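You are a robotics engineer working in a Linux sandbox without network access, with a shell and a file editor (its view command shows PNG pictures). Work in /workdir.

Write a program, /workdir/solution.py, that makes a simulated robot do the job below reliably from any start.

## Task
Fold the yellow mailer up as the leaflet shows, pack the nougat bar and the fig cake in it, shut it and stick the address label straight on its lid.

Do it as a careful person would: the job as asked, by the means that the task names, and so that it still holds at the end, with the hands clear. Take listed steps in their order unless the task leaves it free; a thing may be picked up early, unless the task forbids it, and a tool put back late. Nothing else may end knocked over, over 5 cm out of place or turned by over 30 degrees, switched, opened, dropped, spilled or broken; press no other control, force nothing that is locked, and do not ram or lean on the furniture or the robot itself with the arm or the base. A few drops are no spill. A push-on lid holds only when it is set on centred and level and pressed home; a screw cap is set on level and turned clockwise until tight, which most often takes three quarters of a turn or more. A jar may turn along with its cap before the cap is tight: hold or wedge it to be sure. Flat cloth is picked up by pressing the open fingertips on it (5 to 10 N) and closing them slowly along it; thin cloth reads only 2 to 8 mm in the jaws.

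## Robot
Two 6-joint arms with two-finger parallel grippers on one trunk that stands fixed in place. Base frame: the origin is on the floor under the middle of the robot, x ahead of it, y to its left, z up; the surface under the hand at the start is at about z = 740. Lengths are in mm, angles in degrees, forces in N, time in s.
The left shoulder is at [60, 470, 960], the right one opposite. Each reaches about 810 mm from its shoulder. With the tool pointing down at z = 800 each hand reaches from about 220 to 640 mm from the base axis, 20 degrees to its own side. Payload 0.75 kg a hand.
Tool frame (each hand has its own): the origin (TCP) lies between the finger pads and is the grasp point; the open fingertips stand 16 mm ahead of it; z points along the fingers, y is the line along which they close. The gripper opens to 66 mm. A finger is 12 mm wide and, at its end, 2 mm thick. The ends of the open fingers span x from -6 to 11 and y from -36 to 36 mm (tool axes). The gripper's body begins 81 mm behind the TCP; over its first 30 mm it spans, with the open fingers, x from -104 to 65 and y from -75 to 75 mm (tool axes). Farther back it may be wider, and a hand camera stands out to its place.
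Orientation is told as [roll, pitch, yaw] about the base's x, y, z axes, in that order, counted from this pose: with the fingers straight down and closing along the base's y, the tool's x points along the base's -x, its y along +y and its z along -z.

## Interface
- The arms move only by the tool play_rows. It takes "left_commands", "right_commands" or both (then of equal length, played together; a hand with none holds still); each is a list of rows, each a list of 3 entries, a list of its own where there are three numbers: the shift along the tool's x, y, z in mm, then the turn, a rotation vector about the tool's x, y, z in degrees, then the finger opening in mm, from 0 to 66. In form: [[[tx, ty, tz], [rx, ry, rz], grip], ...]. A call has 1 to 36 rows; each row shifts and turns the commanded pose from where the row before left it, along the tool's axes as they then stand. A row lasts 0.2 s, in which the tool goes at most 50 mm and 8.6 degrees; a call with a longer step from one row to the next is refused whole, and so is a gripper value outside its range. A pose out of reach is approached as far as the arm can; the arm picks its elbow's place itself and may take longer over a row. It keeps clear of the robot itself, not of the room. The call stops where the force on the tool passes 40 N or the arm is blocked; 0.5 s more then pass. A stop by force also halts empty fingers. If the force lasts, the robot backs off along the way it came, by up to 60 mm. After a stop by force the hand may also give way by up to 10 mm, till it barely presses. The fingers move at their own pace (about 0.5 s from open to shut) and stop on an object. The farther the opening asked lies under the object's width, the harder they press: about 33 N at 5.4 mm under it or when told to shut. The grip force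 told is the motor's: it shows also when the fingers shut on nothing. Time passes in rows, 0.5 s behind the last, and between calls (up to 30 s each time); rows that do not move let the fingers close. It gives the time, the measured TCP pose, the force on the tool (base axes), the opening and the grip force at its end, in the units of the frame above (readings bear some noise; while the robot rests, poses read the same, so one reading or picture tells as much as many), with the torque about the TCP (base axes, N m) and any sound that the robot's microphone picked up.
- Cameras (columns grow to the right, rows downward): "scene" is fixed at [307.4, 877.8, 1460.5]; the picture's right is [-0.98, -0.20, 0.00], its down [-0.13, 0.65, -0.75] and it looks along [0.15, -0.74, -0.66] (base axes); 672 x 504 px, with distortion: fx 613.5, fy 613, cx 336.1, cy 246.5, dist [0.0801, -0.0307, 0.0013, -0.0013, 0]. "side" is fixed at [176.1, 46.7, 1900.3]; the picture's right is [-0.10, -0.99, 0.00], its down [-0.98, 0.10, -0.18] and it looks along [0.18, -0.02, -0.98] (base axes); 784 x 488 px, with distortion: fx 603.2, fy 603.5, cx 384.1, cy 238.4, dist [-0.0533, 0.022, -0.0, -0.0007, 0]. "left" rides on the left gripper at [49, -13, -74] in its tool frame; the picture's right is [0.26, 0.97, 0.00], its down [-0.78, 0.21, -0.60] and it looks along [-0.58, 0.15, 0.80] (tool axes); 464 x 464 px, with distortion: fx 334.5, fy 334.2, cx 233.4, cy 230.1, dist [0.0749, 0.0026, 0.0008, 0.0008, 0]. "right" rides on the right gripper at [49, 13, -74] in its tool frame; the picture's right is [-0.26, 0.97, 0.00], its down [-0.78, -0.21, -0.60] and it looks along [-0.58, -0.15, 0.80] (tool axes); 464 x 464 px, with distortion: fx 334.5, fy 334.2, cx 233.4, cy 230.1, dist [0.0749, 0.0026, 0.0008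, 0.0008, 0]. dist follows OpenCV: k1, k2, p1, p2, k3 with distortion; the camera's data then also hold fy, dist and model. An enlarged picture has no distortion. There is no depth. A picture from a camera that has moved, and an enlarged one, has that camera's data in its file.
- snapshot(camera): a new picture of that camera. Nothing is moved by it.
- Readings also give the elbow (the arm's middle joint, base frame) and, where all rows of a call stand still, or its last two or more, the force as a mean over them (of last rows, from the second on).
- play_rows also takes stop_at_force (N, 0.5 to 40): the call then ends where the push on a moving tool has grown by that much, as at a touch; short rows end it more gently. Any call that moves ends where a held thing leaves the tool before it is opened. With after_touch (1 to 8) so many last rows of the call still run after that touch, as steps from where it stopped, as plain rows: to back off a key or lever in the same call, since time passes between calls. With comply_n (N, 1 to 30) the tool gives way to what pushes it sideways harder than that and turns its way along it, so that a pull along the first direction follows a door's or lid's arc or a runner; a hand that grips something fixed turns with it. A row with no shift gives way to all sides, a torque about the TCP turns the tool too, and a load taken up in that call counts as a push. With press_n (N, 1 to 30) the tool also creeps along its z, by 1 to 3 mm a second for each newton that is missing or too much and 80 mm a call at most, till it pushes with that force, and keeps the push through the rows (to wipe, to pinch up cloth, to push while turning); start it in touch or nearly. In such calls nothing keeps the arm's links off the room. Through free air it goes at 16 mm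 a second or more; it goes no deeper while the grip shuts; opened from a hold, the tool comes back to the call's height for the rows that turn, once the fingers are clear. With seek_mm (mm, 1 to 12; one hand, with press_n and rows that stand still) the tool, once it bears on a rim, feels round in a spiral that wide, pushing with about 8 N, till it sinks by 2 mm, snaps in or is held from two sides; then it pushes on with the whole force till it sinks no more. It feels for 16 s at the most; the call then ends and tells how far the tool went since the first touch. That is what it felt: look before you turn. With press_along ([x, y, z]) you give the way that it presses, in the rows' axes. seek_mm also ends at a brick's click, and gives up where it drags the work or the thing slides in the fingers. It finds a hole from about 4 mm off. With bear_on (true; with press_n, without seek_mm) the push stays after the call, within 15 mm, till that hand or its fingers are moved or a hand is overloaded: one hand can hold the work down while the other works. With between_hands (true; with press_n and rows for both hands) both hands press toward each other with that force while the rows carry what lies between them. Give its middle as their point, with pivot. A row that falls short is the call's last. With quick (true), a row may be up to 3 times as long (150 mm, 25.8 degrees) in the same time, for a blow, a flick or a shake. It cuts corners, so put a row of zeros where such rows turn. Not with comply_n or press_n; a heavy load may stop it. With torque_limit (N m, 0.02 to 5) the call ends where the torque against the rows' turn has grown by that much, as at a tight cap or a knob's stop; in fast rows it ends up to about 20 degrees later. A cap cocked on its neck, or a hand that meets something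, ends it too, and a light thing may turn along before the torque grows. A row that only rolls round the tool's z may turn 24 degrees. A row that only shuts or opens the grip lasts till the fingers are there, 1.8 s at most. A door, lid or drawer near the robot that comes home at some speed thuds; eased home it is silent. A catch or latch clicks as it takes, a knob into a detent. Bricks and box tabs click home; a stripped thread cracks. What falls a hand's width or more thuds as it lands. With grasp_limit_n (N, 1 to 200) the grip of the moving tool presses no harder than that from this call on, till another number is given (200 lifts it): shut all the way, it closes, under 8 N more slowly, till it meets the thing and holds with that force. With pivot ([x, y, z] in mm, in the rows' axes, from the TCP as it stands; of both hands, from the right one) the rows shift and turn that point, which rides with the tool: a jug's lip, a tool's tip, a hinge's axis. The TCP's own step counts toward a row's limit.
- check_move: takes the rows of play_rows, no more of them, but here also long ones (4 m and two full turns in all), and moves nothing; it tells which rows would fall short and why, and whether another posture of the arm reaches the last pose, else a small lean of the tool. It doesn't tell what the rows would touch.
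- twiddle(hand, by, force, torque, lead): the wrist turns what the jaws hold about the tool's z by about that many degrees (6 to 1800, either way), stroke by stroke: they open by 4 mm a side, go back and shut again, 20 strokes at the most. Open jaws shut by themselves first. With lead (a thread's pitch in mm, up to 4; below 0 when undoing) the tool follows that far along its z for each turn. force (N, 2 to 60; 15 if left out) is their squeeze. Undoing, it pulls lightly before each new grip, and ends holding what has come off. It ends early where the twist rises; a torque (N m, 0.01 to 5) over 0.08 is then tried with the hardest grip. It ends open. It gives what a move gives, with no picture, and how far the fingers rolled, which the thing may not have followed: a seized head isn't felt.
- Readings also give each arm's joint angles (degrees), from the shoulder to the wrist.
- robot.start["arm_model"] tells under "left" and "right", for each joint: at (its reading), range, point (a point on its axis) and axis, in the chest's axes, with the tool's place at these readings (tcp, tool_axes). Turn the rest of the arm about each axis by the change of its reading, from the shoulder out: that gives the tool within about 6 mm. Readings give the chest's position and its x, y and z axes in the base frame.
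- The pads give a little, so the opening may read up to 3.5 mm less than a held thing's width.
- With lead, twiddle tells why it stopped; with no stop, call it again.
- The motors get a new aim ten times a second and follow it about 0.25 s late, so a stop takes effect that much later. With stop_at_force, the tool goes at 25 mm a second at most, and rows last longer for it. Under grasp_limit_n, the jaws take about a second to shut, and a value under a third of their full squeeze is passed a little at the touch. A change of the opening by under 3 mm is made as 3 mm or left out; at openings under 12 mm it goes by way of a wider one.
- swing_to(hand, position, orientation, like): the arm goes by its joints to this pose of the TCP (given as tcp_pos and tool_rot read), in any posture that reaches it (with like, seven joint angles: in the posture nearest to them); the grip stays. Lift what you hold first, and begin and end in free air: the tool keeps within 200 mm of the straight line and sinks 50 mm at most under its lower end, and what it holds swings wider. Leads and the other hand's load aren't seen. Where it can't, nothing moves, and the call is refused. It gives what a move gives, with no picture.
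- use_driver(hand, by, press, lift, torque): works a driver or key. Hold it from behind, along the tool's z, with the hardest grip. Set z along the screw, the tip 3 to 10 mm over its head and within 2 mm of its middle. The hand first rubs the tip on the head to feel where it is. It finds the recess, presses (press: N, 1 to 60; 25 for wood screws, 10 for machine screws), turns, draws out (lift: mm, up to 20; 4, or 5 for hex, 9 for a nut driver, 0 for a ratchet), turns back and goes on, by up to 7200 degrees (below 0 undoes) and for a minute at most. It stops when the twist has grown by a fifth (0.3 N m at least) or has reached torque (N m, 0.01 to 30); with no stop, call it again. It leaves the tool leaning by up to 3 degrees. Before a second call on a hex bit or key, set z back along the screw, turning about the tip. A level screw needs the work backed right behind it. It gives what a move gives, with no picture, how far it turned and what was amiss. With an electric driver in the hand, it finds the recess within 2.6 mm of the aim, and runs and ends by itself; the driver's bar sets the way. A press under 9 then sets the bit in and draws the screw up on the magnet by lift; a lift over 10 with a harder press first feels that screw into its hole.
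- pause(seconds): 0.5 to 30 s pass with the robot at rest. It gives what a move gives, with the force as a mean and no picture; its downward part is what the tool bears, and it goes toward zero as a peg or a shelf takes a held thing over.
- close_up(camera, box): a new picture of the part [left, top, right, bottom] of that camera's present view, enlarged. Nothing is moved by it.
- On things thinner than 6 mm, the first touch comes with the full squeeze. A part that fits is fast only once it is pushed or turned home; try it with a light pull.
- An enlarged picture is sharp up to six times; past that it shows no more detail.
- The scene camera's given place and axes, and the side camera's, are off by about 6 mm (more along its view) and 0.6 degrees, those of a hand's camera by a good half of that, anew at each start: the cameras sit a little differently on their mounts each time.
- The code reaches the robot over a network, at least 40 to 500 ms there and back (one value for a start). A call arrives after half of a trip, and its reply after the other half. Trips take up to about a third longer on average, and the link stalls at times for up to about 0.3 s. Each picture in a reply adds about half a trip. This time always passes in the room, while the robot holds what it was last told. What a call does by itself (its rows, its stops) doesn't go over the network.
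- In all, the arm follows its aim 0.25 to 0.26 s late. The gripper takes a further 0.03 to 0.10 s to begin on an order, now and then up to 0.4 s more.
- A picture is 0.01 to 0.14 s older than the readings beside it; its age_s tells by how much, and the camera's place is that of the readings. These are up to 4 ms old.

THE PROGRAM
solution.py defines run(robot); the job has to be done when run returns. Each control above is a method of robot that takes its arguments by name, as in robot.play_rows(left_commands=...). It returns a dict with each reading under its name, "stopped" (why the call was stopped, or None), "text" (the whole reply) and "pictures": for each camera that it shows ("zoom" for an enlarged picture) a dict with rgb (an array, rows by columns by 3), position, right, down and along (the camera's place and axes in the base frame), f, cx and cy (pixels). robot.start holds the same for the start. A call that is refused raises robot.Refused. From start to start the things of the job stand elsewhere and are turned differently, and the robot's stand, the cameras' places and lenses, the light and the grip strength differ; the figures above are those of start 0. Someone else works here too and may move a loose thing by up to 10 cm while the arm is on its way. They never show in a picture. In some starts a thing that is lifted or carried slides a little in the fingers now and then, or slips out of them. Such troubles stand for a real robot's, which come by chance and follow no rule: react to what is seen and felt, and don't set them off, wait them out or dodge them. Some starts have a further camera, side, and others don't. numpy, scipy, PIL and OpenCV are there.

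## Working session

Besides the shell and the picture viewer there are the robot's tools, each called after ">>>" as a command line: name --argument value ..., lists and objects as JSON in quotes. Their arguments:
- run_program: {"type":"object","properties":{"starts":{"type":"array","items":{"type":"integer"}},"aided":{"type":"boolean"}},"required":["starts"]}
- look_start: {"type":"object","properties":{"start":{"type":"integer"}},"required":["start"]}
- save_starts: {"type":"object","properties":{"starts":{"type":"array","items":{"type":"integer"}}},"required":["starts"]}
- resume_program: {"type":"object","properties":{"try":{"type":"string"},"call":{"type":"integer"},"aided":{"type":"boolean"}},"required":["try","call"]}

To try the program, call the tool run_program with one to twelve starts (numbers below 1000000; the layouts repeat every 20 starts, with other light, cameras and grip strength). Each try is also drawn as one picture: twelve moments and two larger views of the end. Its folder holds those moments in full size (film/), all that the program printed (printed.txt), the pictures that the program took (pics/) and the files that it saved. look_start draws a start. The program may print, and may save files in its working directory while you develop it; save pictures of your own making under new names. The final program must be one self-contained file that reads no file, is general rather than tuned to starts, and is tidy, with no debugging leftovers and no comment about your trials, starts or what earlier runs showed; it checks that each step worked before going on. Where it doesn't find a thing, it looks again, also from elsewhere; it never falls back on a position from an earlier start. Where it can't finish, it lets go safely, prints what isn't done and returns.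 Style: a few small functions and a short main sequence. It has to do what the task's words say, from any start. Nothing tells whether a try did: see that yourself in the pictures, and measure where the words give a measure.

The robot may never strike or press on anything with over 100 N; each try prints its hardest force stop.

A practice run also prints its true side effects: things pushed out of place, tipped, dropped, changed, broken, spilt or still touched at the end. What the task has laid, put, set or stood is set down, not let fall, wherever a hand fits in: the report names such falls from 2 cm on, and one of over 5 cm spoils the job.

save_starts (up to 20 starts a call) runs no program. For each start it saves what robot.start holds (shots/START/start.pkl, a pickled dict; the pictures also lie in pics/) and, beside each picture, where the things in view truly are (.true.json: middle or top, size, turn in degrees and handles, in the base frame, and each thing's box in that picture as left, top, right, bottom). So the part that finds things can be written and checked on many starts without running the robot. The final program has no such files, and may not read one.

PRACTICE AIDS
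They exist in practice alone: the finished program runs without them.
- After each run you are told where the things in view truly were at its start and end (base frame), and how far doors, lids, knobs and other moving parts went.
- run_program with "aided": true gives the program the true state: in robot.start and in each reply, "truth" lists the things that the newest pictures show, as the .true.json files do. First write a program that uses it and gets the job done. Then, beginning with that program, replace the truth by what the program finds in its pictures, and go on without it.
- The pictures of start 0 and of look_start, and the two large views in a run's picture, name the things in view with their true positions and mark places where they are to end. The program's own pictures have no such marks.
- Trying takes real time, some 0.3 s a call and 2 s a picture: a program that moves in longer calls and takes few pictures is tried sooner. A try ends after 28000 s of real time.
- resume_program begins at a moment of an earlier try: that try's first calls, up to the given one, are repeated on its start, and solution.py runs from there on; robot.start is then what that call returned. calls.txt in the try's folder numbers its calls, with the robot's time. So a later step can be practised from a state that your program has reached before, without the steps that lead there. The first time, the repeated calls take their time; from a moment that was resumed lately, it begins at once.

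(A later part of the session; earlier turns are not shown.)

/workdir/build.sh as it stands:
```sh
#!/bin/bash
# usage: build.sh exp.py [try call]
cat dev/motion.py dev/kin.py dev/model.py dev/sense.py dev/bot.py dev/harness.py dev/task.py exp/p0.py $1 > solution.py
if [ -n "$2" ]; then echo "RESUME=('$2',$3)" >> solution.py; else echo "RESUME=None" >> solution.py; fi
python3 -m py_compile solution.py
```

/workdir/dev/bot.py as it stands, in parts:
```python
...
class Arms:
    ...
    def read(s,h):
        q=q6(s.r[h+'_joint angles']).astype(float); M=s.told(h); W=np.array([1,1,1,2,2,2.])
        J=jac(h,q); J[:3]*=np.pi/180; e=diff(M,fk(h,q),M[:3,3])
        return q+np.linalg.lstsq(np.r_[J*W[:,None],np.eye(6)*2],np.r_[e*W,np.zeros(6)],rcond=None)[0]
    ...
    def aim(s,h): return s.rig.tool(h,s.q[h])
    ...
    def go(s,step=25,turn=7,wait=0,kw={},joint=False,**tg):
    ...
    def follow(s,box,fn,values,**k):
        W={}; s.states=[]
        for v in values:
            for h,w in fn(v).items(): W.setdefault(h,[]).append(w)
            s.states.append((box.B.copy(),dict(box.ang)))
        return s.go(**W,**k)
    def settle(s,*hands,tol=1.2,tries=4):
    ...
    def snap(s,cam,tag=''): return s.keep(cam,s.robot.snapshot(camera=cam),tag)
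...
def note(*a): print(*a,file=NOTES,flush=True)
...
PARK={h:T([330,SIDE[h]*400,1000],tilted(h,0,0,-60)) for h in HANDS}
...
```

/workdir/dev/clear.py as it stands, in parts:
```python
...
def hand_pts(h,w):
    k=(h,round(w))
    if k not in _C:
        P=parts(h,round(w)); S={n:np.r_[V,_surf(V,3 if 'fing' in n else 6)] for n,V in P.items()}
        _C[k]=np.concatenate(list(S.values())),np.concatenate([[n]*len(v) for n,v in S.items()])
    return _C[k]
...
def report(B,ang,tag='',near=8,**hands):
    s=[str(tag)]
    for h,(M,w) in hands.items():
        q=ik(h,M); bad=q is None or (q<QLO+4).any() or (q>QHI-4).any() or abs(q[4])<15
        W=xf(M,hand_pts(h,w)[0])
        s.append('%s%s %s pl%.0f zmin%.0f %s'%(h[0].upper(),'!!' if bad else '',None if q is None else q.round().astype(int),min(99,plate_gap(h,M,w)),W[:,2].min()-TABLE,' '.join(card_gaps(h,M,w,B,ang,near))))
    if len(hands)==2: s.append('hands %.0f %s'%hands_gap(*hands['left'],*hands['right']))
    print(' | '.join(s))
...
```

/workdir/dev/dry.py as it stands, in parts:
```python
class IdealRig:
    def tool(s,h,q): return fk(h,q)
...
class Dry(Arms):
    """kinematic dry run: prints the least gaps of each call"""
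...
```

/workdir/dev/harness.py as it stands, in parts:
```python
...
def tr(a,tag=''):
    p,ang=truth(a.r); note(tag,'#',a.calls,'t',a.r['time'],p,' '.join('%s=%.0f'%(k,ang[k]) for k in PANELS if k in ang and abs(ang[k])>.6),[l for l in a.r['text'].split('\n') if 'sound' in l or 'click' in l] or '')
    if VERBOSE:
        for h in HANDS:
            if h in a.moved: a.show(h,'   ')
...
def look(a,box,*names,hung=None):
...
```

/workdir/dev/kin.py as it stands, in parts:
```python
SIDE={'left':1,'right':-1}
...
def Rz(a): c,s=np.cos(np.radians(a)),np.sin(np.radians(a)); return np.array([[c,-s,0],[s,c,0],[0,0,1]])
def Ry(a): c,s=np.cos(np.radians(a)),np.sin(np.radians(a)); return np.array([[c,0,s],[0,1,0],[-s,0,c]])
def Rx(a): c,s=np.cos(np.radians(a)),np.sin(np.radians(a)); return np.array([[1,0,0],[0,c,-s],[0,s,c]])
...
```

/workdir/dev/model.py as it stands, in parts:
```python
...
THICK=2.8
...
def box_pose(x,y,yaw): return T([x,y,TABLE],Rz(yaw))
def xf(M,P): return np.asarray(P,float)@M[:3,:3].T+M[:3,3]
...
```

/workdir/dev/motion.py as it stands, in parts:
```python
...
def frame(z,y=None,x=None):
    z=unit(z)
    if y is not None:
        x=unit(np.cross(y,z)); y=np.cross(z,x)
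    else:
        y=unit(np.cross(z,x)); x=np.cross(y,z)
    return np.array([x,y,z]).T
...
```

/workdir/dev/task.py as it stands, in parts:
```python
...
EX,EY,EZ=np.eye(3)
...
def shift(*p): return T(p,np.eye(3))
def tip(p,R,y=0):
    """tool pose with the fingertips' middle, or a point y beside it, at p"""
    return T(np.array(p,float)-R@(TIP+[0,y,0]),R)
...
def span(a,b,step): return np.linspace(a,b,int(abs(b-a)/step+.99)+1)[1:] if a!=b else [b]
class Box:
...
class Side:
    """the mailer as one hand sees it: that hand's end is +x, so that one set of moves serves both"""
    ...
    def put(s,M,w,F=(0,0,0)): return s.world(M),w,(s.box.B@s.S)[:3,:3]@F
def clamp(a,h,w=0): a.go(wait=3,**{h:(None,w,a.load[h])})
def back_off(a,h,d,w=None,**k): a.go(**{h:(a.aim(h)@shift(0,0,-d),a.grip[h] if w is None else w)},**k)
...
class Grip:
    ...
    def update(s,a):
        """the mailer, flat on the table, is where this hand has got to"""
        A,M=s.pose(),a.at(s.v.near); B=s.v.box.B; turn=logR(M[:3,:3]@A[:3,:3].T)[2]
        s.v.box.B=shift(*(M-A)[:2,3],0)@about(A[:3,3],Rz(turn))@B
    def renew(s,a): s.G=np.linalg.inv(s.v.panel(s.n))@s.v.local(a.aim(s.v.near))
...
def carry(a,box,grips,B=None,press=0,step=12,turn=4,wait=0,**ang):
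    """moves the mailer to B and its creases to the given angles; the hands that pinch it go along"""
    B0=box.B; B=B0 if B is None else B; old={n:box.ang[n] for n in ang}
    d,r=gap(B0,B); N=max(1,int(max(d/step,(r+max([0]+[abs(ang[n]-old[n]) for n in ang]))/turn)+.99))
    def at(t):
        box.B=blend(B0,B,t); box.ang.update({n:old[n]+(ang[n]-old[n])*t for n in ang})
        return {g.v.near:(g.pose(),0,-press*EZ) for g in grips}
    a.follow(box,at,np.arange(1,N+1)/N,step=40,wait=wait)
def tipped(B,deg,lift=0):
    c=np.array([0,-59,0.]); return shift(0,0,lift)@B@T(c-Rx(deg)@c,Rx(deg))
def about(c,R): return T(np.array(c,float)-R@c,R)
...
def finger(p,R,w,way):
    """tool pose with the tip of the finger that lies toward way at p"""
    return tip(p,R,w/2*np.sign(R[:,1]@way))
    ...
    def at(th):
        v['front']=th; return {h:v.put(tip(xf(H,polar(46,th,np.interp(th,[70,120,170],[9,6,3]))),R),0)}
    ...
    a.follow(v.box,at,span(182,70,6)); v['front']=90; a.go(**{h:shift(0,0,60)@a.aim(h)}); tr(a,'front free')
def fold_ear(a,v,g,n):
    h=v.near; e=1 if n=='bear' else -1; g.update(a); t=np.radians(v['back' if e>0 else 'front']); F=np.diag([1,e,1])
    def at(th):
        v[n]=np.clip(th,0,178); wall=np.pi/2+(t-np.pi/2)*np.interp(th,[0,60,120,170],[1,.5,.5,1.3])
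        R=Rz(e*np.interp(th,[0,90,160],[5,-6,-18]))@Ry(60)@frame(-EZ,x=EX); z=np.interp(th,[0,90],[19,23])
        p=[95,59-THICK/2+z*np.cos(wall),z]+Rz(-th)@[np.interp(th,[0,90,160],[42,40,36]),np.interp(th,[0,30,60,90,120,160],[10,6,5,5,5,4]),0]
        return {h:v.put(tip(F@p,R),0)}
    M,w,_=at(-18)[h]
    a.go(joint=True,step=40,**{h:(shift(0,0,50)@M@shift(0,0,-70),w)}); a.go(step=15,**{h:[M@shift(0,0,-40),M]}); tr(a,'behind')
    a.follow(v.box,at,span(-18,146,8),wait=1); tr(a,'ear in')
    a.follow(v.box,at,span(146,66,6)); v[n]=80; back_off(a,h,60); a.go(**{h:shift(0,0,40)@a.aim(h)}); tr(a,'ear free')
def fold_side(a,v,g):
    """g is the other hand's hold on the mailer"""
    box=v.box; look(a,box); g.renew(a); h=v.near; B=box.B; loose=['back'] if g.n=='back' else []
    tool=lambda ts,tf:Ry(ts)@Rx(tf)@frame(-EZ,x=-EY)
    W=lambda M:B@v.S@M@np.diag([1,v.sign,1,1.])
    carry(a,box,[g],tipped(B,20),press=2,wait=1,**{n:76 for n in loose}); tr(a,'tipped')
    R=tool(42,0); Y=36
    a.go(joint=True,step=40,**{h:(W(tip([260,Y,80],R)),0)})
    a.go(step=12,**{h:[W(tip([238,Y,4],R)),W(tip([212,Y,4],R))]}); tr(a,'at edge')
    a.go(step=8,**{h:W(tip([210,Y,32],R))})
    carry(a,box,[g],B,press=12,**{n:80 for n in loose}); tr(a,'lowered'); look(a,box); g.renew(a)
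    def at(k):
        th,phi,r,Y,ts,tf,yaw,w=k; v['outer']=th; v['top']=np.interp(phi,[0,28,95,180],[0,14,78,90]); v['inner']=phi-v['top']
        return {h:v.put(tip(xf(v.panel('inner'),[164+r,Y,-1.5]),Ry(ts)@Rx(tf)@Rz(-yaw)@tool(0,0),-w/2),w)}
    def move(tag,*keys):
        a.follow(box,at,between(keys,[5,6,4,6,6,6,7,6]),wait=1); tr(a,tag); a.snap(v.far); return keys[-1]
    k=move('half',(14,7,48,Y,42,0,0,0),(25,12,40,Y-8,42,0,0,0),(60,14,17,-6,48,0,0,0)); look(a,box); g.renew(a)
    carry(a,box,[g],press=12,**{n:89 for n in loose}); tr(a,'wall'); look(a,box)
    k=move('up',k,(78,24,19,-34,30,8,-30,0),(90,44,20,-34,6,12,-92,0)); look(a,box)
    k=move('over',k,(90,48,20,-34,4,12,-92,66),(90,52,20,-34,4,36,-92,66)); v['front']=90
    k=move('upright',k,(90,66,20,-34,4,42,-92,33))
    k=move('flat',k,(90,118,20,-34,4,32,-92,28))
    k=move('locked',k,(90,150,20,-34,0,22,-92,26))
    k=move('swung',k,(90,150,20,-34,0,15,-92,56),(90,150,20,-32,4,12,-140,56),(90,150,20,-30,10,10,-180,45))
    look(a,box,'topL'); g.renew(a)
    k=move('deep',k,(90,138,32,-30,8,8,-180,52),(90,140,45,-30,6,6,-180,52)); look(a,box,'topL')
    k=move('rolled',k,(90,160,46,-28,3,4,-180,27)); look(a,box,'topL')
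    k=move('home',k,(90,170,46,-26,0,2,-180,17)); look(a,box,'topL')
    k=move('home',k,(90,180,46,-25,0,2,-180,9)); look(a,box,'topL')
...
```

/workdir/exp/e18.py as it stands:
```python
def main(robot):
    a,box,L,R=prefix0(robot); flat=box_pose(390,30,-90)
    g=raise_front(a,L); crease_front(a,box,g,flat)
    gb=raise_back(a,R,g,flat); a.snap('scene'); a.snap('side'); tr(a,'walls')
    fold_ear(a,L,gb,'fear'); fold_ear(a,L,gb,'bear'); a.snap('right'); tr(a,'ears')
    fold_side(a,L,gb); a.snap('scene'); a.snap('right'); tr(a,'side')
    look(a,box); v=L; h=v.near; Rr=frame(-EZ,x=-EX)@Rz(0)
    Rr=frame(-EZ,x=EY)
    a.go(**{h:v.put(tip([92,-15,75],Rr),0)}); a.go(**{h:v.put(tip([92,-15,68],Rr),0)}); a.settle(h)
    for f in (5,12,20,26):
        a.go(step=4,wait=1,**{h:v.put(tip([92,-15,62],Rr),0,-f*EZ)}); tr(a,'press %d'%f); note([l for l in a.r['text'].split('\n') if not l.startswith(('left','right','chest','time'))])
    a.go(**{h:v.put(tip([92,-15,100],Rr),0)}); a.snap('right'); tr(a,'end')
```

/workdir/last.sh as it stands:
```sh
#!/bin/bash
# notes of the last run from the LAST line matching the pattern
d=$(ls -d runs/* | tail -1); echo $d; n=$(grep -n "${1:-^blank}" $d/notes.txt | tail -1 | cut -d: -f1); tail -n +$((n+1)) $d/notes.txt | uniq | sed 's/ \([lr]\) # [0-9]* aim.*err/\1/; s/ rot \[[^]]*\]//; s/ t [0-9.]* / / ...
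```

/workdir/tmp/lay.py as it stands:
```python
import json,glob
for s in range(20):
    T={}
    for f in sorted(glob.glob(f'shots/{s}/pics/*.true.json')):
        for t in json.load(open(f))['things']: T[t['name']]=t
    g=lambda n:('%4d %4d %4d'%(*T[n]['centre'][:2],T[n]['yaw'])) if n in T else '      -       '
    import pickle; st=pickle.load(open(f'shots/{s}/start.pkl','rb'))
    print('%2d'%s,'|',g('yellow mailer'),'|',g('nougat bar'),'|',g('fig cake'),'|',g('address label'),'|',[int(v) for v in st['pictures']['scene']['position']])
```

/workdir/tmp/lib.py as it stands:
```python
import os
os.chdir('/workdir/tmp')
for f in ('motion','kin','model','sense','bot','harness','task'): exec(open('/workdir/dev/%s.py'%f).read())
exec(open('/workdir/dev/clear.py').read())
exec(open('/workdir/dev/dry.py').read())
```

>>> resume_program --try "043_start11" --call 148 --aided true

```text
start 11: the program ran to its end; ended at 317 s after 12 calls; force stops 0; side effects: sweets box back is still touched; picture: runs/044_start11/film.png
truly, at the start (base frame, mm): yellow mailer middle [333.0, -6.0, 741.0], turned -96.0 degrees; nougat bar middle [501.0, 412.0, 748.0], turned 69.0 degrees; yellow mailer inside top [337.0, -7.0, 743.0], turned -96.0 degrees; fig cake middle [291.0, 330.0, 749.0], turned 147.0 degrees; address label middle [477.0, -396.0, 816.0], turned -68.0 degrees; yellow mailer left inner wall middle [353.0, 186.0, 741.0], turned to 0.0 degrees (shut 90.0, open 0.0); yellow mailer left wall top middle [349.0, 154.0, 741.0], turned to 0.0 degrees (shut 90.0, open 0.0); yellow mailer left outer wall middle [346.0, 121.0, 741.0], turned to -0.0 degrees (shut 90.0, open 0.0); yellow mailer left back ear middle [432.0, 105.0, 741.0],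 turned to 0.0 degrees (shut 90.0, open 0.0); yellow mailer right outer wall middle [319.0, -134.0, 741.0], turned to -0.0 degrees (shut 90.0, open 0.0); yellow mailer right wall top middle [316.0, -166.0, 741.0], turned to 0.0 degrees (shut 90.0, open 0.0); yellow mailer right back ear middle [407.0, -136.0, 741.0], turned to 0.0 degrees (shut 90.0, open 0.0); yellow mailer left front ear middle [258.0, 123.0, 741.0], turned to -0.0 degrees (shut 90.0, open 0.0); yellow mailer right inner wall middle [313.0, -198.0, 741.0], turned to 0.0 degrees (shut 90.0, open 0.0); yellow mailer right front ear middle [233.0, -118.0, 741.0], turned to -0.0 degrees (shut 90.0, open 0.0); yellow mailer back wall middle [421.0, -16.0, 741.0], turned to -0.0 degrees (shut 90.0, open 0.0)
truly, at the end (base frame, mm): yellow mailer middle [447.0, 30.0, 742.0], turned -90.0 degrees; nougat bar middle [501.0, 412.0, 748.0], turned 69.0 degrees; yellow mailer inside top [451.0, 30.0, 743.0], turned -90.0 degrees; fig cake middle [291.0, 330.0, 749.0], turned 147.0 degrees; address label middle [477.0, -396.0, 816.0], turned -68.0 degrees; yellow mailer right back ear middle [505.0, -91.0, 770.0], turned to 0.1 degrees (shut 90.0, open 0.0); yellow mailer left wall top middle [447.0, 125.0, 800.0], turned to 94.0 degrees (shut 90.0, open 0.0); yellow mailer left lid wing middle [504.0, 139.0, 859.0], turned to -0.8 degrees (shut 90.0, open 0.0); yellow mailer right outer wall middle [447.0, -98.0, 742.0], turned to 0.2 degrees (shut 90.0, open 0.0); yellow mailer right lid wing middle [503.0, -79.0, 859.0], turned to 0.9 degrees (shut 90.0, open 0.0); yellow mailer left inner wall middle [447.0, 122.0, 771.0], turned to 85.3 degrees (shut 90.0, open 0.0); yellow mailer left outer wall middle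 [447.0, 129.0, 771.0], turned to 89.5 degrees (shut 90.0, open 0.0); yellow mailer left front ear middle [413.0, 125.0, 771.0], turned to 89.5 degrees (shut 90.0, open 0.0); yellow mailer back wall middle [505.0, 30.0, 771.0], turned to 91.3 degrees (shut 90.0, open 0.0); yellow mailer right wall top middle [447.0, -131.0, 742.0], turned to 0.0 degrees (shut 90.0, open 0.0); yellow mailer left back ear middle [480.0, 125.0, 769.0], turned to 89.5 degrees (shut 90.0, open 0.0)
truly, parts that move: yellow mailer left inner wall turns from 90 (shut) to 0 (open) degrees: 0 at the start, 0 to 107.7 on the way, 85.3 at the end; yellow mailer left wall top turns from 90 (shut) to 0 (open) degrees: 0 at the start, 0 to 94.9 on the way, 94 at the end; yellow mailer left outer wall turns from 90 (shut) to 0 (open) degrees: -0 at the start, -0 to 90.2 on the way, 89.5 at the end; yellow mailer left back ear turns from 90 (shut) to 0 (open) degrees: 0 at the start, 0 to 89.8 on the way, 89.5 at the end; yellow mailer right outer wall turns from 90 (shut) to 0 (open) degrees: -0 at the start, -0 to 0.2 on the way, 0.2 at the end; yellow mailer right wall top turns from 90 (shut) to 0 (open) degrees: 0 at the start, 0 to 0 on the way, 0 at the end; yellow mailer right back ear turns from 90 (shut) to 0 (open) degrees: 0 at the start, 0 to 0.1 on the way, 0.1 at the end; yellow mailer left front ear turns from 90 (shut) to 0 (open) degrees: -0 at the start, -0 to 89.8 on the way, 89.5 at the end
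```

```bash
cd /workdir && ./last.sh '^side'
```

```text
runs/044_start11
 l [ 2.6 2.5 -0.6] F [-0.6 1. -5.6] w 30.3 0.1
 moved [0. 0. 0.] [0. 0. 0.]
press 5 # 155 ([450, 28, 742], -91, 0) back=91 outerL=90 topL=80 innerL=99 bearL=90 fearL=90 ['heard: click, click'] | l [ 2.3 -0.6 1.2] F [-1.1 1.3 12.5] w 0.0 23.5
['heard: click, click']
press 12 # 156 ([450, 28, 742], -91, 0) back=91 outerL=90 topL=86 innerL=93 bearL=90 fearL=90  | l [ 2.3 -0.9 0.4] F [ 0.7 1. 16.4] w 0.0 23.2
[]
press 20 # 157 ([450, 28, 742], -91, 0) back=91 outerL=90 topL=95 innerL=86 bearL=90 fearL=90  | l [ 2.4 -1.1 -0.4] F [-3.2 3.9 23.8] w 0.0 23.5
[]
press 26 # 158 ([450, 28, 742], -91, 0) back=91 outerL=90 topL=95 innerL=86 bearL=90 fearL=90  | l [ 2.5 -1.1 -0.4] F [ 4.4 -1.7 33.3] w 0.0 23.2
[]
end # 160 ([447, 30, 742], -90, 0) back=91 outerL=90 topL=94 innerL=85 bearL=90 fearL=90  | l [-1.5 0.3 -1.4] F [-1. 0.4 -5.7] w 0.0 23.7
```

```bash
cd /workdir
python3 - <<'E'
s=open('dev/task.py').read()
s=s.replace("def fold_ear(a,v,g,n):","def fold_ear(a,v,g,n,far=146):").replace("span(-18,146,8)","span(-18,far,8)").replace("span(146,66,6)","span(far,66,6)")
s=s.replace("h=v.near; e=1 if n=='bear' else -1; g.update(a);","h=v.near; e=1 if n=='bear' else -1; g.update(a) if g.n=='back' else (look(a,v.box),g.renew(a));")
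s+='''def take_wall(a,v):
    """v.near takes hold of its finished side wall"""
    h=v.near; R=Rx(6)@frame(-EZ,x=EY); at=lambda z:tip([94.8,-20,z],R)
    a.go(joint=True,step=40,**{h:v.put(at(100),30)}); a.go(step=15,**{h:v.put(at(26),30)}); a.settle(h); clamp(a,h); tr(a,'holds wall')
    return Grip(a,v,'outer')
def let_go(a,h,w,d):
    a.go(**{h:(None,0)}); clamp(a,h,w); back_off(a,h,d); a.go(**{h:shift(0,0,60)@a.aim(h)}); a.go(joint=True,step=40,**{h:(PARK[h],66)})
'''
open('dev/task.py','w').write(s)
s=open('exp/e18.py').read()
s+='''    g=take_wall(a,L); let_go(a,'right',30,70); look(a,box,'front','back'); g.renew(a); tr(a,'swapped')
    carry(a,box,[g],box_pose(400,90,-90),press=3); carry(a,box,[g],press=12,wait=1); tr(a,'shifted')
    fold_ear(a,R,g,'fear',162); fold_ear(a,R,g,'bear',162); a.snap('scene'); look(a,box,'front','back','fearR','bearR'); tr(a,'right ears')
'''
open('exp/e19.py','w').write(s)
E
cat > tmp/t.py <<'E'
exec(open('/workdir/tmp/lib.py').read())
box=Box(box_pose(447,30,-90)); a=Dry(box); L=Side(box,-1); R=Side(box,1)
box.ang.update(front=86,back=88,outerL=90,topL=92,innerL=88,bearL=90,fearL=90)
g=take_wall(a,L); carry(a,box,[g],box_pose(400,90,-90),press=3)
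fold_ear(a,R,g,'fear',162); fold_ear(a,R,g,'bear',162); box.ang.update(fearR=88,bearR=88);  fold_side(a,R,g)
E
python3 tmp/t.py | cut -c1-190
```

```text
#1 n9 L[ 45  33  82  -5  61 -133] z99 
#2 n5 L[ 45  40  85  -5  51 -131] z25 
#3 n1 L[ 45  40  85  -5  51 -131] z25 L:outerL/finger-1:-1 L:topL/finger+1:-1 L:innerL/finger+1:-1 L:fearL/finger+1:-1
   -- holds wall
#4 n7 L[ 44  29 106  -6  41 -131] z25 L:outerL/finger-1:-1 L:topL/finger+1:-1 L:innerL/finger+1:-1 L:fearL/finger+1:-1
#5 n16 R[ 38  21 132 115  44 -151] z94 FEEDER 17 
#6 n8 R[ 45  40 119 129  46 -162] z9 FEEDER 0 
   -- behind
#7 n23 R[ 42  53  85  85  52 -129] z9 FEEDER 0 R:fearR/finger-1:-1 R:fearR/finger+1:0 R:wingR/rail:-1 R:bearR/rail:0
   -- ear in
#8 n16 R[ 39  46 102 103  46 -143] z12 FEEDER 11 R:bearR/rail:-1 R:fearR/finger+1:0 R:wingR/rail:-1 R:fearR/finger-1:-1
#9 n3 R[ 32  38 110  98  50 -144] z22 FEEDER 0 
#10 n2 R[ 32  32 111  93  49 -137] z62 FEEDER 0 
   -- ear free
#11 n3 R[ 23  42  87  75  59 -120] z87 FEEDER 15 
#12 n8 R[ 29  57  77  82  53 -124] z9 FEEDER 0 
   -- behind
#13 n23 R[ 45  50  90 125  29 -143] z9 FEEDER 0 R:bearR/finger+1:-1 R:bearR/finger-1:0 R:fearR/finger+1:5 R:back/finger-1:6 R:wingR/finger-1:4
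   -- ear in
#14 n16 R[ 36  48  96 103  43 -139] z12 FEEDER 11 R:bearR/finger-1:0 R:fearR/finger+1:5 R:bearR/finger+1:-1
#15 n3 R[ 31  40 106  99  47 -140] z22 FEEDER 0 
#16 n2 R[ 31  34 107  95  46 -134] z62 FEEDER 0 
   -- ear free
#17 n5 L[ 53 24 119 -47 29 -86] z27 PLATE 32 L:outerL/finger-1:-1 L:topL/finger+1:-1 L:innerL/finger+1:-1 L:fearL/finger+1:-1
   -- tipped
#18 n15 R[ 22 29 106 61 45 -23] z78 FEEDER 11 
#19 n10 R[ 28 43 100 71 38 -30] z2 FEEDER 0 R:innerR/finger+1:-1
   -- at edge
#20 n4 R[ 29 39 100 67 40 -25] z9 FEEDER 0 R:innerR/finger+1:-1
#21 n6 L[ 44  29 106  -6  41 -131] z25 L:outerL/finger-1:-1 L:topL/finger+1:-1 L:innerL/finger+1:-1 L:fearL/finger+1:-1
   -- lowered
#22 n10 R[ 38 34 102 77 37 -25] z38 FEEDER 0 R:innerR/finger-1:-1 R:innerR/finger+1:-1
   -- half
#23 n1 L[ 44  29 106  -6  41 -131] z25 L:outerL/finger-1:-1 L:topL/finger+1:-1 L:innerL/finger+1:-1 L:fearL/finger+1:-1
   -- wall
#24 n28 R[ 60 43 69 -9 58 -27] z75 FEEDER 35 R:innerR/finger+1:-1 R:innerR/finger-1:-1
   -- up
#25 n15 R[ 72 42 82 -45 50 10] z40 PLATE 38 R:innerR/finger-1:-1
   -- over
#26 n6 R[ 72 44 80 -53 51 15] z42 PLATE 40 R:innerR/finger-1:-1 R:front/finger+1:-1
   -- upright
#27 n9 R[ 69 45 77 -39 49  2] z38 R:front/finger+1:-1 R:innerR/finger-1:-1
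   -- flat
#28 n6 R[ 66 48 70 -24 56 -13] z34 HANDS 16 rail/dummy R:front/finger+1:-1 R:innerR/finger-1:-1 R:topR/finger-1:2 R:fearR/finger+1:6
   -- locked
#29 n18 R[ 57  42  79  -4  45 -119] z29 HANDS 16 rail/dummy R:front/finger+1:3 R:topR/finger-1:2 R:innerR/finger-1:-1 R:fearR/finger-1:6
   -- swung
#30 n7 R[ 58  49  68  -2  55 -121] z22 R:innerR/finger-1:1 R:front/finger-1:4
   -- deep
#31 n5 R[ 58  53  62  -2  61 -121] z16 R:front/finger-1:3 R:innerR/finger-1:1 R:outerR/finger+1:0 R:fearR/finger+1:2 R:topR/finger+1:4
   -- rolled
#32 n2 R[ 57  56  56  -2  67 -122] z15 R:front/finger-1:4 R:outerR/finger+1:-1 R:topR/finger+1:-1 R:innerR/finger-1:1 R:fearR/finger+1:0
   -- home
#33 n2 R[ 57  55  57  -2  67 -122] z14 R:front/finger-1:6 R:outerR/finger+1:-1 R:topR/finger+1:-1 R:innerR/finger-1:1 R:fearR/finger+1:-1
   -- home
#34 n1 R[ 57  55  57  -2  67 -122] z14 R:front/finger+1:6 R:outerR/finger+1:-1 R:topR/finger+1:-1 R:innerR/finger-1:-1 R:fearR/finger+1:-1
   -- squeezed
#35 n1 R[ 57  55  57  -2  67 -122] z14 R:front/finger-1:6
   -- open
#36 n3 R[ 57  49  55  -2  75 -122] z37 
```

```bash
cd /workdir && cat tmp/maps.py | head -30; python3 tmp/lay.py | cut -c1-200
```

```text
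exec(open('/workdir/tmp/lib.py').read())
import json,glob
ims=[]
for s in range(20):
    st=pickle.load(open(f'/workdir/shots/{s}/start.pkl','rb')); c=Cam(st['pictures']['side'])
    px=4.; X,Y=np.meshgrid(np.arange(900,100,-px),np.arange(720,-560,-px),indexing='ij')
    im=sample(c.rgb,c.project(np.stack([X,Y,0*X+742],-1)))[...,::-1].copy()
    im=np.clip(im*(110/np.median(im[...,1][40:160,60:260])),0,255).astype(np.uint8)
    P=lambda x,y:(int((720-y)/px),int((900-x)/px))
    B=box_pose(390,30,-90)
    for v in PANELS.values(): cv2.polylines(im,[np.array([P(*p[:2]) for p in xf(B,np.c_[np.array(v[3]),np.zeros(len(v[3]))])])],True,(255,0,255),1)
    cv2.putText(im,str(s),(3,14),0,.5,(0,0,255),2); ims.append(im)
sheet(ims,4)
 0 |  324  -52  -77 |  542  318  -71 |  403  312   29 |  391 -365 -125 | [307, 877, 1460]
 1 |  514   -8   89 |  523  313 -134 |  381  317   62 |  394 -289 -103 | [-306, 946, 2253]
 2 |  498   13   91 |  408  324  156 |  525  443  117 |  421 -281 -109 | [99, 857, 1566]
 3 |  233  138  -81 |  449  485  -53 |  238  419 -154 |  465 -336  -73 | [81, 1180, 1713]
 4 |  346   89 -155 |  496  336  102 |  253  360 -156 |  246 -306  -70 | [339, -515, 1708]
 5 |  340   -4 -116 |  457  350 -177 |  298  340    9 |  510 -318 -110 | [-38, 1190, 2142]
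 6 |  293    1 -102 |  381  505  155 |  289  340  135 |  347 -287  -77 | [80, 789, 1523]
 7 |  295   36 -105 |  451  324  111 |  308  386  -15 |  396 -347  -78 | [126, 614, 1684]
 8 |  354  -46  -77 |  476  322  155 |  397  473   17 |  485 -268  -84 | [751, -357, 1669]
 9 |  331   -2  172 |  267  380 -151 |  432  287   11 |  391 -366  -63 | [-272, 683, 1939]
10 |  360  169  174 |  460  310  -13 |  487  407 -175 |  468 -319  -58 | [262, 943, 1411]
11 |  333   -6  -96 |  501  412   69 |  291  330  147 |  477 -396  -68 | [581, 749, 1519]
12 |  400   37   61 |  433  518   79 |  287  420  -59 |  429 -290  -79 | [34, 894, 1528]
13 |  352   33 -171 |  372  493  -62 |  391  322 -119 |  344 -318  -85 | [156, 889, 1548]
14 |  311  121  -84 |  556  412  -69 |  407  398  109 |  466 -327  -55 | [224, 920, 1394]
15 |  328   93  -89 |  535  417 -134 |  511  614  117 |  383 -261  -93 | [128, 1006, 1448]
16 |  345  136 -122 |  529  378  163 |  306  571  108 |  303 -289 -100 | [99, 27, 1882]
17 |  322   10  -80 |  236  471    7 |  367  356 -175 |  292 -278  -91 | [-299, 960, 1666]
18 |  332   57  -64 |  465  350   77 |  233  334  106 |  331 -349  -76 | [272, 885, 1535]
19 |  256   45 -116 |  355  379   10 |  438  526  -45 |  293 -313  -82 | [138, 961, 1457]
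```

```bash
cd /workdir && cat > tmp/t2.py <<'E'
exec(open('/workdir/tmp/lib.py').read())
box=Box(box_pose(385,105,-90)); v=Side(box,1)
box.ang.update(front=86,back=86,outerL=90,topL=92,innerL=88,bearL=90,fearL=90)
def ear(n,th,tilt,yaw,z,r,off):
    e=1 if n=='bear' else -1; F=np.diag([1,e,1]); v[n]=max(th,0)
    R=Rz(e*yaw)@Ry(tilt)@frame(-EZ,x=EX); p=[95,59-THICK/2+z*np.cos(np.radians(86)),z]+Rz(-th)@[r,off,0]
    M=v.put(tip(F@p,R),0)[0]; W=xf(np.linalg.inv(box.B)@M,hand_pts('right',0)[0]); low=W[W[:,2]<85]
    report(box.B,box.ang,'%s %d tilt%d yaw%d Xlow %.0f'%(n,th,tilt,yaw,low[:,0].max()),right=(M,0),near=7)
for tilt in (52,):
  v['fear']=0
  for th,yaw,r,off in ((-18,5,42,10),(0,5,42,10),(30,0,42,6),(60,-4,42,5),(90,-10,40,5),(120,-25,38,5),(140,-33,38,5),(160,-38,38,4)): ear('bear',th,tilt,yaw,22,r,off)
  v['bear']=85
  for th,yaw,r,off in ((-18,5,42,10),(0,5,42,10),(30,0,42,6),(60,-4,42,5),(90,-4,40,5),(120,-4,38,5),(140,-6,38,5),(160,-8,38,4)): ear('fear',th,tilt,yaw,22,r,off)
E
python3 tmp/t2.py
```

```text
bear -18 tilt52 yaw5 Xlow 258 | R [  33   53   77   72   47 -114] pl99 zmin17 bearR/finger+1:7
bear 0 tilt52 yaw5 Xlow 263 | R [  34   51   82   75   46 -117] pl99 zmin17 bearR/finger+1:-1
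bear 30 tilt52 yaw0 Xlow 259 | R [  37   47   92   85   39 -123] pl99 zmin17 bearR/finger+1:-1
bear 60 tilt52 yaw-4 Xlow 244 | R [  40   45   96   94   34 -127] pl99 zmin17 bearR/finger+1:-1
bear 90 tilt52 yaw-10 Xlow 222 | R [  45   45   96  104   28 -130] pl99 zmin17 bearR/finger+1:-0
bear 120 tilt52 yaw-25 Xlow 205 | R [  51   45   96  138   17 -148] pl99 zmin17 bearR/finger-1:0
bear 140 tilt52 yaw-33 Xlow 196 | R!! [  54   46   94  169   12 -171] pl99 zmin17 bearR/finger-1:1 fearR/rail:6
bear 160 tilt52 yaw-38 Xlow 188 | R!! [  55   48   90 -164   10  167] pl99 zmin17 front/rail:2 bearR/finger-1:-0
fear -18 tilt52 yaw5 Xlow 255 | R [  50   37  117  125   33 -153] pl47 zmin17 fearR/finger-1:7
fear 0 tilt52 yaw5 Xlow 260 | R [  48   37  116  121   33 -151] pl59 zmin17 fearR/finger-1:-1
fear 30 tilt52 yaw0 Xlow 259 | R [  44   40  109  105   36 -141] pl94 zmin17 fearR/finger-1:-1
fear 60 tilt52 yaw-4 Xlow 246 | R [  43   43  101   94   38 -132] pl99 zmin17 fearR/finger-1:-1
fear 90 tilt52 yaw-4 Xlow 225 | R [  44   45   96   91   37 -127] pl99 zmin17 fearR/finger-1:-0
fear 120 tilt52 yaw-4 Xlow 206 | R [  46   46   93   90   36 -124] pl99 zmin17 fearR/finger+1:0
fear 140 tilt52 yaw-6 Xlow 195 | R [  47   47   91   88   36 -122] pl99 zmin17 fearR/finger+1:1
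fear 160 tilt52 yaw-8 Xlow 187 | R [  49   48   90   87   37 -122] pl99 zmin17 front/finger+1:2 fearR/finger+1:-1
```

```bash
cd /workdir && python3 - <<'E'
s=open('dev/task.py').read()
old=s[s.index("def fold_ear("):s.index("def fold_side(")]
new='''def fold_ear(a,v,g,n,far=146):
    if g.n=='back' and not NEW: return fold_ear_old(a,v,g,n,far)
    h=v.near; e=1 if n=='bear' else -1; look(a,v.box); g.renew(a); t=np.radians(v['back' if e>0 else 'front']); F=np.diag([1,e,1])
    def at(th):
        v[n]=np.clip(th,0,178); by=lambda *y:np.interp(th,[0,60,90,160],y); z=by(21,22,23,23)
        R=Rz(e*by(5,-2,-6,-18 if e>0 else -9))@Ry(by(52,55,58,62))@frame(-EZ,x=EX)
        p=[95,59-THICK/2+z*np.cos(t),z]+Rz(-th)@[by(42,41,40,37),by(10,5,5,4),0]
        return {h:v.put(tip(F@p,R),0)}
    M,w,_=at(-18)[h]
    a.go(joint=True,step=40,**{h:(shift(0,0,75)@M@shift(0,0,-35),w)}); a.go(step=15,**{h:[shift(0,0,20)@M@shift(0,0,-15),M]}); tr(a,'behind')
    a.follow(v.box,at,span(-18,far,8),wait=1); tr(a,'ear in')
    a.follow(v.box,at,span(far,72,6)); v[n]=80; back_off(a,h,30); a.go(**{h:shift(0,0,60)@a.aim(h)}); tr(a,'ear free')
NEW=False
'''+old.replace('def fold_ear(','def fold_ear_old(')
s=s.replace(old,new)
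old=s[s.index("    carry(a,box,[g],tipped(B,20),press=2"):s.index("    def at(k):\n        th,phi,r,Y,ts")]
new='''    R=tool(42,0); Y=36
    if loose:
        carry(a,box,[g],tipped(B,20),press=2,wait=1,**{n:76 for n in loose}); tr(a,'tipped')
        a.go(joint=True,step=40,**{h:(W(tip([260,Y,80],R)),0)})
        a.go(step=12,**{h:[W(tip([238,Y,4],R)),W(tip([212,Y,4],R))]}); tr(a,'at edge')
        a.go(step=8,**{h:W(tip([210,Y,32],R))})
        carry(a,box,[g],B,press=12,**{n:80 for n in loose}); tr(a,'lowered'); look(a,box); g.renew(a)
        k=(14,7,48,Y,42,0,0,0)
    else:
        carry(a,box,[g],B@about([-v.sign*100,0,0],Ry(-v.sign*20)),press=2,wait=1); tr(a,'tipped'); Y=0
        a.go(joint=True,step=40,**{h:(W(tip([245,Y,140],R)),0)})
        a.go(step=12,**{h:[W(tip([228,Y,72],R)),W(tip([182,Y,72],R))]}); tr(a,'at edge')
        carry(a,box,[g],B,press=12); tr(a,'lowered'); look(a,box); g.renew(a)
        k=(38,12,28,Y,42,0,0,0)
'''
s=s.replace(old,new)
s=s.replace("k=move('half',(14,7,48,Y,42,0,0,0),(25,12,40,Y-8,42,0,0,0),(60","k=move('half',k,*[(25,12,40,Y-8,42,0,0,0)]*len(loose),(60")
s=s.replace("a.go(step=15,**{h:v.put(at(26),30)})","a.go(step=15,**{h:v.put(at(18),30)})")
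s+='''def press_top(a,v):
    h=v.near; at=lambda z,f=0:v.put(tip([92,-15,z],frame(-EZ,x=EY)),0,-f*EZ)
    a.go(**{h:at(75)}); a.go(**{h:at(68)}); a.settle(h); a.go(step=4,wait=1,**{h:[at(62),at(62,18)]}); tr(a,'pressed'); note(a.r.get('heard')); a.go(**{h:at(100)})
'''
open('dev/task.py','w').write(s)
s=open('exp/e19.py').read()
s=s.replace("box_pose(400,90,-90)","box_pose(385,100,-90)").replace("fold_ear(a,R,g,'fear',162); fold_ear(a,R,g,'bear',162)","fold_ear(a,R,g,'fear',158); fold_ear(a,R,g,'bear',158)")
s+="    fold_side(a,R,g); look(a,box); press_top(a,R); a.snap('scene'); tr(a,'right side')\n"
open('exp/e19.py','w').write(s)
E
cat > tmp/t.py <<'E'
exec(open('/workdir/tmp/lib.py').read())
box=Box(box_pose(447,30,-90)); a=Dry(box); L=Side(box,-1); R=Side(box,1)
box.ang.update(front=86,back=86,outerL=90,topL=92,innerL=88,bearL=90,fearL=90); a.quiet=True
g=take_wall(a,L); carry(a,box,[g],box_pose(385,100,-90),press=3); a.quiet=False
fold_ear(a,R,g,'fear',158); fold_ear(a,R,g,'bear',158); box.ang.update(fearR=88,bearR=88);  fold_side(a,R,g)
E
python3 tmp/t.py | grep -v "^   --" | sed 's/ [LR]:[a-zA-Z]*\/finger[-+]1:-\?[0-9]//g' | cut -c1-150
```

```text
#5 n14 R[ 47  18 124 103  30 -130] z99 
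#6 n8 R[ 50  36 118 125  34 -154] z16 FEEDER 30 
#7 n22 R[ 46  50  93 101  46 -138] z10 FEEDER 25
#8 n15 R[ 42  45 101 100  41 -138] z11 FEEDER 29
#9 n2 R[ 39  40 106  98  43 -139] z26 FEEDER 31 
#10 n3 R[ 39  31 107  89  43 -127] z54 FEEDER 36 
#11 n3 R[ 30  39  83  65  52 -105] z99 
#12 n8 R[ 33  53  78  72  47 -115] z16 FEEDER 28 
#13 n22 R[ 47  50  92 132  31 -149] z10 FEEDER 25
#14 n15 R[ 40  46  97 102  38 -135] z11 FEEDER 29
#15 n2 R[ 37  42 102 100  40 -136] z26 FEEDER 31 
#16 n3 R[ 37  33 103  91  39 -124] z54 FEEDER 38 
#17 n5 L!![ 35  24 123  38  21 -178] z17 j5min 21 j2max 27
#18 n15 R[ 29 17 113 58 44 -12] z98
#19 n10 R[ 37 30 106 68 35 -18] z70 FEEDER 12
#20 n6 L[ 44  28 110  -7  37 -130] z17
#21 n5 R[ 40 34 103 79 35 -25] z64 FEEDER 16
#22 n1 L[ 44  28 110  -7  37 -130] z17
#23 n28 R[ 62 43 68 -9 58 -25] z75 FEEDER 42
#24 n15 R[ 74 43 80 -45 51 10] z40 PLATE 23
#25 n6 R[ 74 45 79 -52 53 16] z42 PLATE 25
#26 n9 R[ 71 46 75 -39 51  3] z38 PLATE 34
#27 n6 R[ 68 48 69 -24 57 -12] z34 HANDS 23 rail/dummy
#28 n18 R[ 59  42  79  -5  45 -117] z29 HANDS 23 rail/dummy
#29 n7 R[ 60  49  67  -3  55 -119] z22
#30 n5 R[ 59  53  61  -2  61 -120] z16
#31 n2 R[ 59  56  56  -2  68 -120] z15
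#32 n2 R[ 59  55  57  -2  67 -121] z14
#33 n1 R[ 59  55  57  -2  67 -121] z14
#34 n1 R[ 59  55  57  -2  67 -121] z14
#35 n3 R[ 59  49  55  -2  75 -121] z37 
```

```bash
cd /workdir && sed -i 's/carry(a,box,\[g\],B@about(\[-v.sign\*100,0,0\],Ry(-v.sign\*20))/carry(a,box,[g],shift(0,0,42)@B@about([-v.sign*100,0,0],Ry(-v.sign*12))/' dev/task.py && python3 tmp/t.py | grep -v "^   --" | sed -n 13,17p | cut -c1-150; ./build.sh exp/e19.py 044_start11 160
```

```text
#17 n6 L[ 39  19 117  10  32 -149] z24 L:outerL/finger-1:-1 L:topL/finger+1:-1 L:innerL/finger+1:-1 L:fearL/finger+1:-1
#18 n15 R[ 29 17 113 58 44 -12] z98 R:outerR/finger-1:1 R:topR/finger-1:1 R:innerR/finger-1:1
#19 n10 R[ 37 30 106 68 35 -18] z70 FEEDER 12 R:innerR/finger+1:-1
#20 n7 L[ 44  28 110  -7  37 -130] z17 L:outerL/finger-1:-1 L:topL/finger+1:-1 L:innerL/finger+1:-1 L:fearL/finger+1:-1
#21 n5 R[ 40 34 103 79 35 -25] z64 FEEDER 16 R:innerR/finger+1:-1
```

>>> resume_program --try "044_start11" --call 160 --aided true

```text
start 11: the program ran to its end; ended at 429 s after 77 calls; force stops 0; side effects: sweets box left side is still touched; sweets box left inner is still touched; picture: runs/045_start11/film.png
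truly, at the start (base frame, mm): yellow mailer middle [333.0, -6.0, 741.0], turned -96.0 degrees; nougat bar middle [501.0, 412.0, 748.0], turned 69.0 degrees; yellow mailer inside top [337.0, -7.0, 743.0], turned -96.0 degrees; fig cake middle [291.0, 330.0, 749.0], turned 147.0 degrees; address label middle [477.0, -396.0, 816.0], turned -68.0 degrees; yellow mailer left inner wall middle [353.0, 186.0, 741.0], turned to 0.0 degrees (shut 90.0, open 0.0); yellow mailer left wall top middle [349.0, 154.0, 741.0], turned to 0.0 degrees (shut 90.0, open 0.0); yellow mailer left outer wall middle [346.0, 121.0, 741.0], turned to -0.0 degrees (shut 90.0, open 0.0); yellow mailer left back ear middle [432.0, 105.0, 741.0], turned to 0.0 degrees (shut 90.0, open 0.0); yellow mailer right outer wall middle [319.0, -134.0, 741.0], turned to -0.0 degrees (shut 90.0, open 0.0); yellow mailer right wall top middle [316.0, -166.0, 741.0], turned to 0.0 degrees (shut 90.0, open 0.0); yellow mailer right back ear middle [407.0, -136.0, 741.0], turned to 0.0 degrees (shut 90.0, open 0.0); yellow mailer left front ear middle [258.0, 123.0, 741.0], turned to -0.0 degrees (shut 90.0, open 0.0); yellow mailer right inner wall middle [313.0, -198.0, 741.0], turned to 0.0 degrees (shut 90.0, open 0.0); yellow mailer right front ear middle [233.0, -118.0, 741.0], turned to -0.0 degrees (shut 90.0, open 0.0); yellow mailer back wall middle [421.0, -16.0, 741.0], turned to -0.0 degrees (shut 90.0, open 0.0)
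truly, at the end (base frame, mm): yellow mailer middle [371.0, 98.0, 741.0], turned -94.0 degrees; nougat bar middle [501.0, 412.0, 748.0], turned 69.0 degrees; yellow mailer inside top [375.0, 98.0, 743.0], turned -94.0 degrees; fig cake middle [291.0, 330.0, 749.0], turned 147.0 degrees; address label middle [477.0, -396.0, 816.0], turned -68.0 degrees; yellow mailer left inner wall middle [378.0, 189.0, 771.0], turned to 86.4 degrees (shut 90.0, open 0.0); yellow mailer left outer wall middle [378.0, 196.0, 771.0], turned to 90.0 degrees (shut 90.0, open 0.0); yellow mailer left wall top middle [378.0, 192.0, 800.0], turned to 94.1 degrees (shut 90.0, open 0.0); yellow mailer left back ear middle [411.0, 190.0, 770.0], turned to 89.6 degrees (shut 90.0, open 0.0); yellow mailer right lid wing middle [421.0, -15.0, 859.0], turned to 0.5 degrees (shut 90.0, open 0.0); yellow mailer front wall middle [311.0, 102.0, 771.0], turned to 87.6 degrees (shut 90.0, open 0.0); yellow mailer right front ear middle [316.0, -15.0, 770.0], turned to 31.8 degrees (shut 90.0, open 0.0); yellow mailer right back ear middle [396.0, -1.0, 770.0], turned to 86.1 degrees (shut 90.0, open 0.0); yellow mailer lid middle [430.0, 93.0, 858.0], turned to 0.1 degrees (shut 90.0, open 0.0); yellow mailer left lid wing middle [438.0, 202.0, 859.0], turned to -0.8 degrees (shut 90.0, open 0.0); yellow mailer back wall middle [430.0, 93.0, 771.0], turned to 89.9 degrees (shut 90.0, open 0.0)
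truly, parts that move: yellow mailer left inner wall turns from 90 (shut) to 0 (open) degrees: 0 at the start, 0 to 104 on the way, 86.4 at the end; yellow mailer left wall top turns from 90 (shut) to 0 (open) degrees: 0 at the start, 0 to 94.9 on the way, 94.1 at the end; yellow mailer left outer wall turns from 90 (shut) to 0 (open) degrees: -0 at the start, -0 to 90.4 on the way, 90 at the end; yellow mailer left back ear turns from 90 (shut) to 0 (open) degrees: 0 at the start, 0 to 89.9 on the way, 89.6 at the end; yellow mailer right outer wall turns from 90 (shut) to 0 (open) degrees: -0 at the start, -0 to 28.4 on the way, 4.4 at the end; yellow mailer right wall top turns from 90 (shut) to 0 (open) degrees: 0 at the start, 0 to 64.1 on the way, 31.9 at the end; yellow mailer right back ear turns from 90 (shut) to 0 (open) degrees: 0 at the start, 0 to 165.9 on the way, 86.1 at the end; yellow mailer left front ear turns from 90 (shut) to 0 (open) degrees: -0 at the start, -0 to 90 on the way, 89.6 at the end
```

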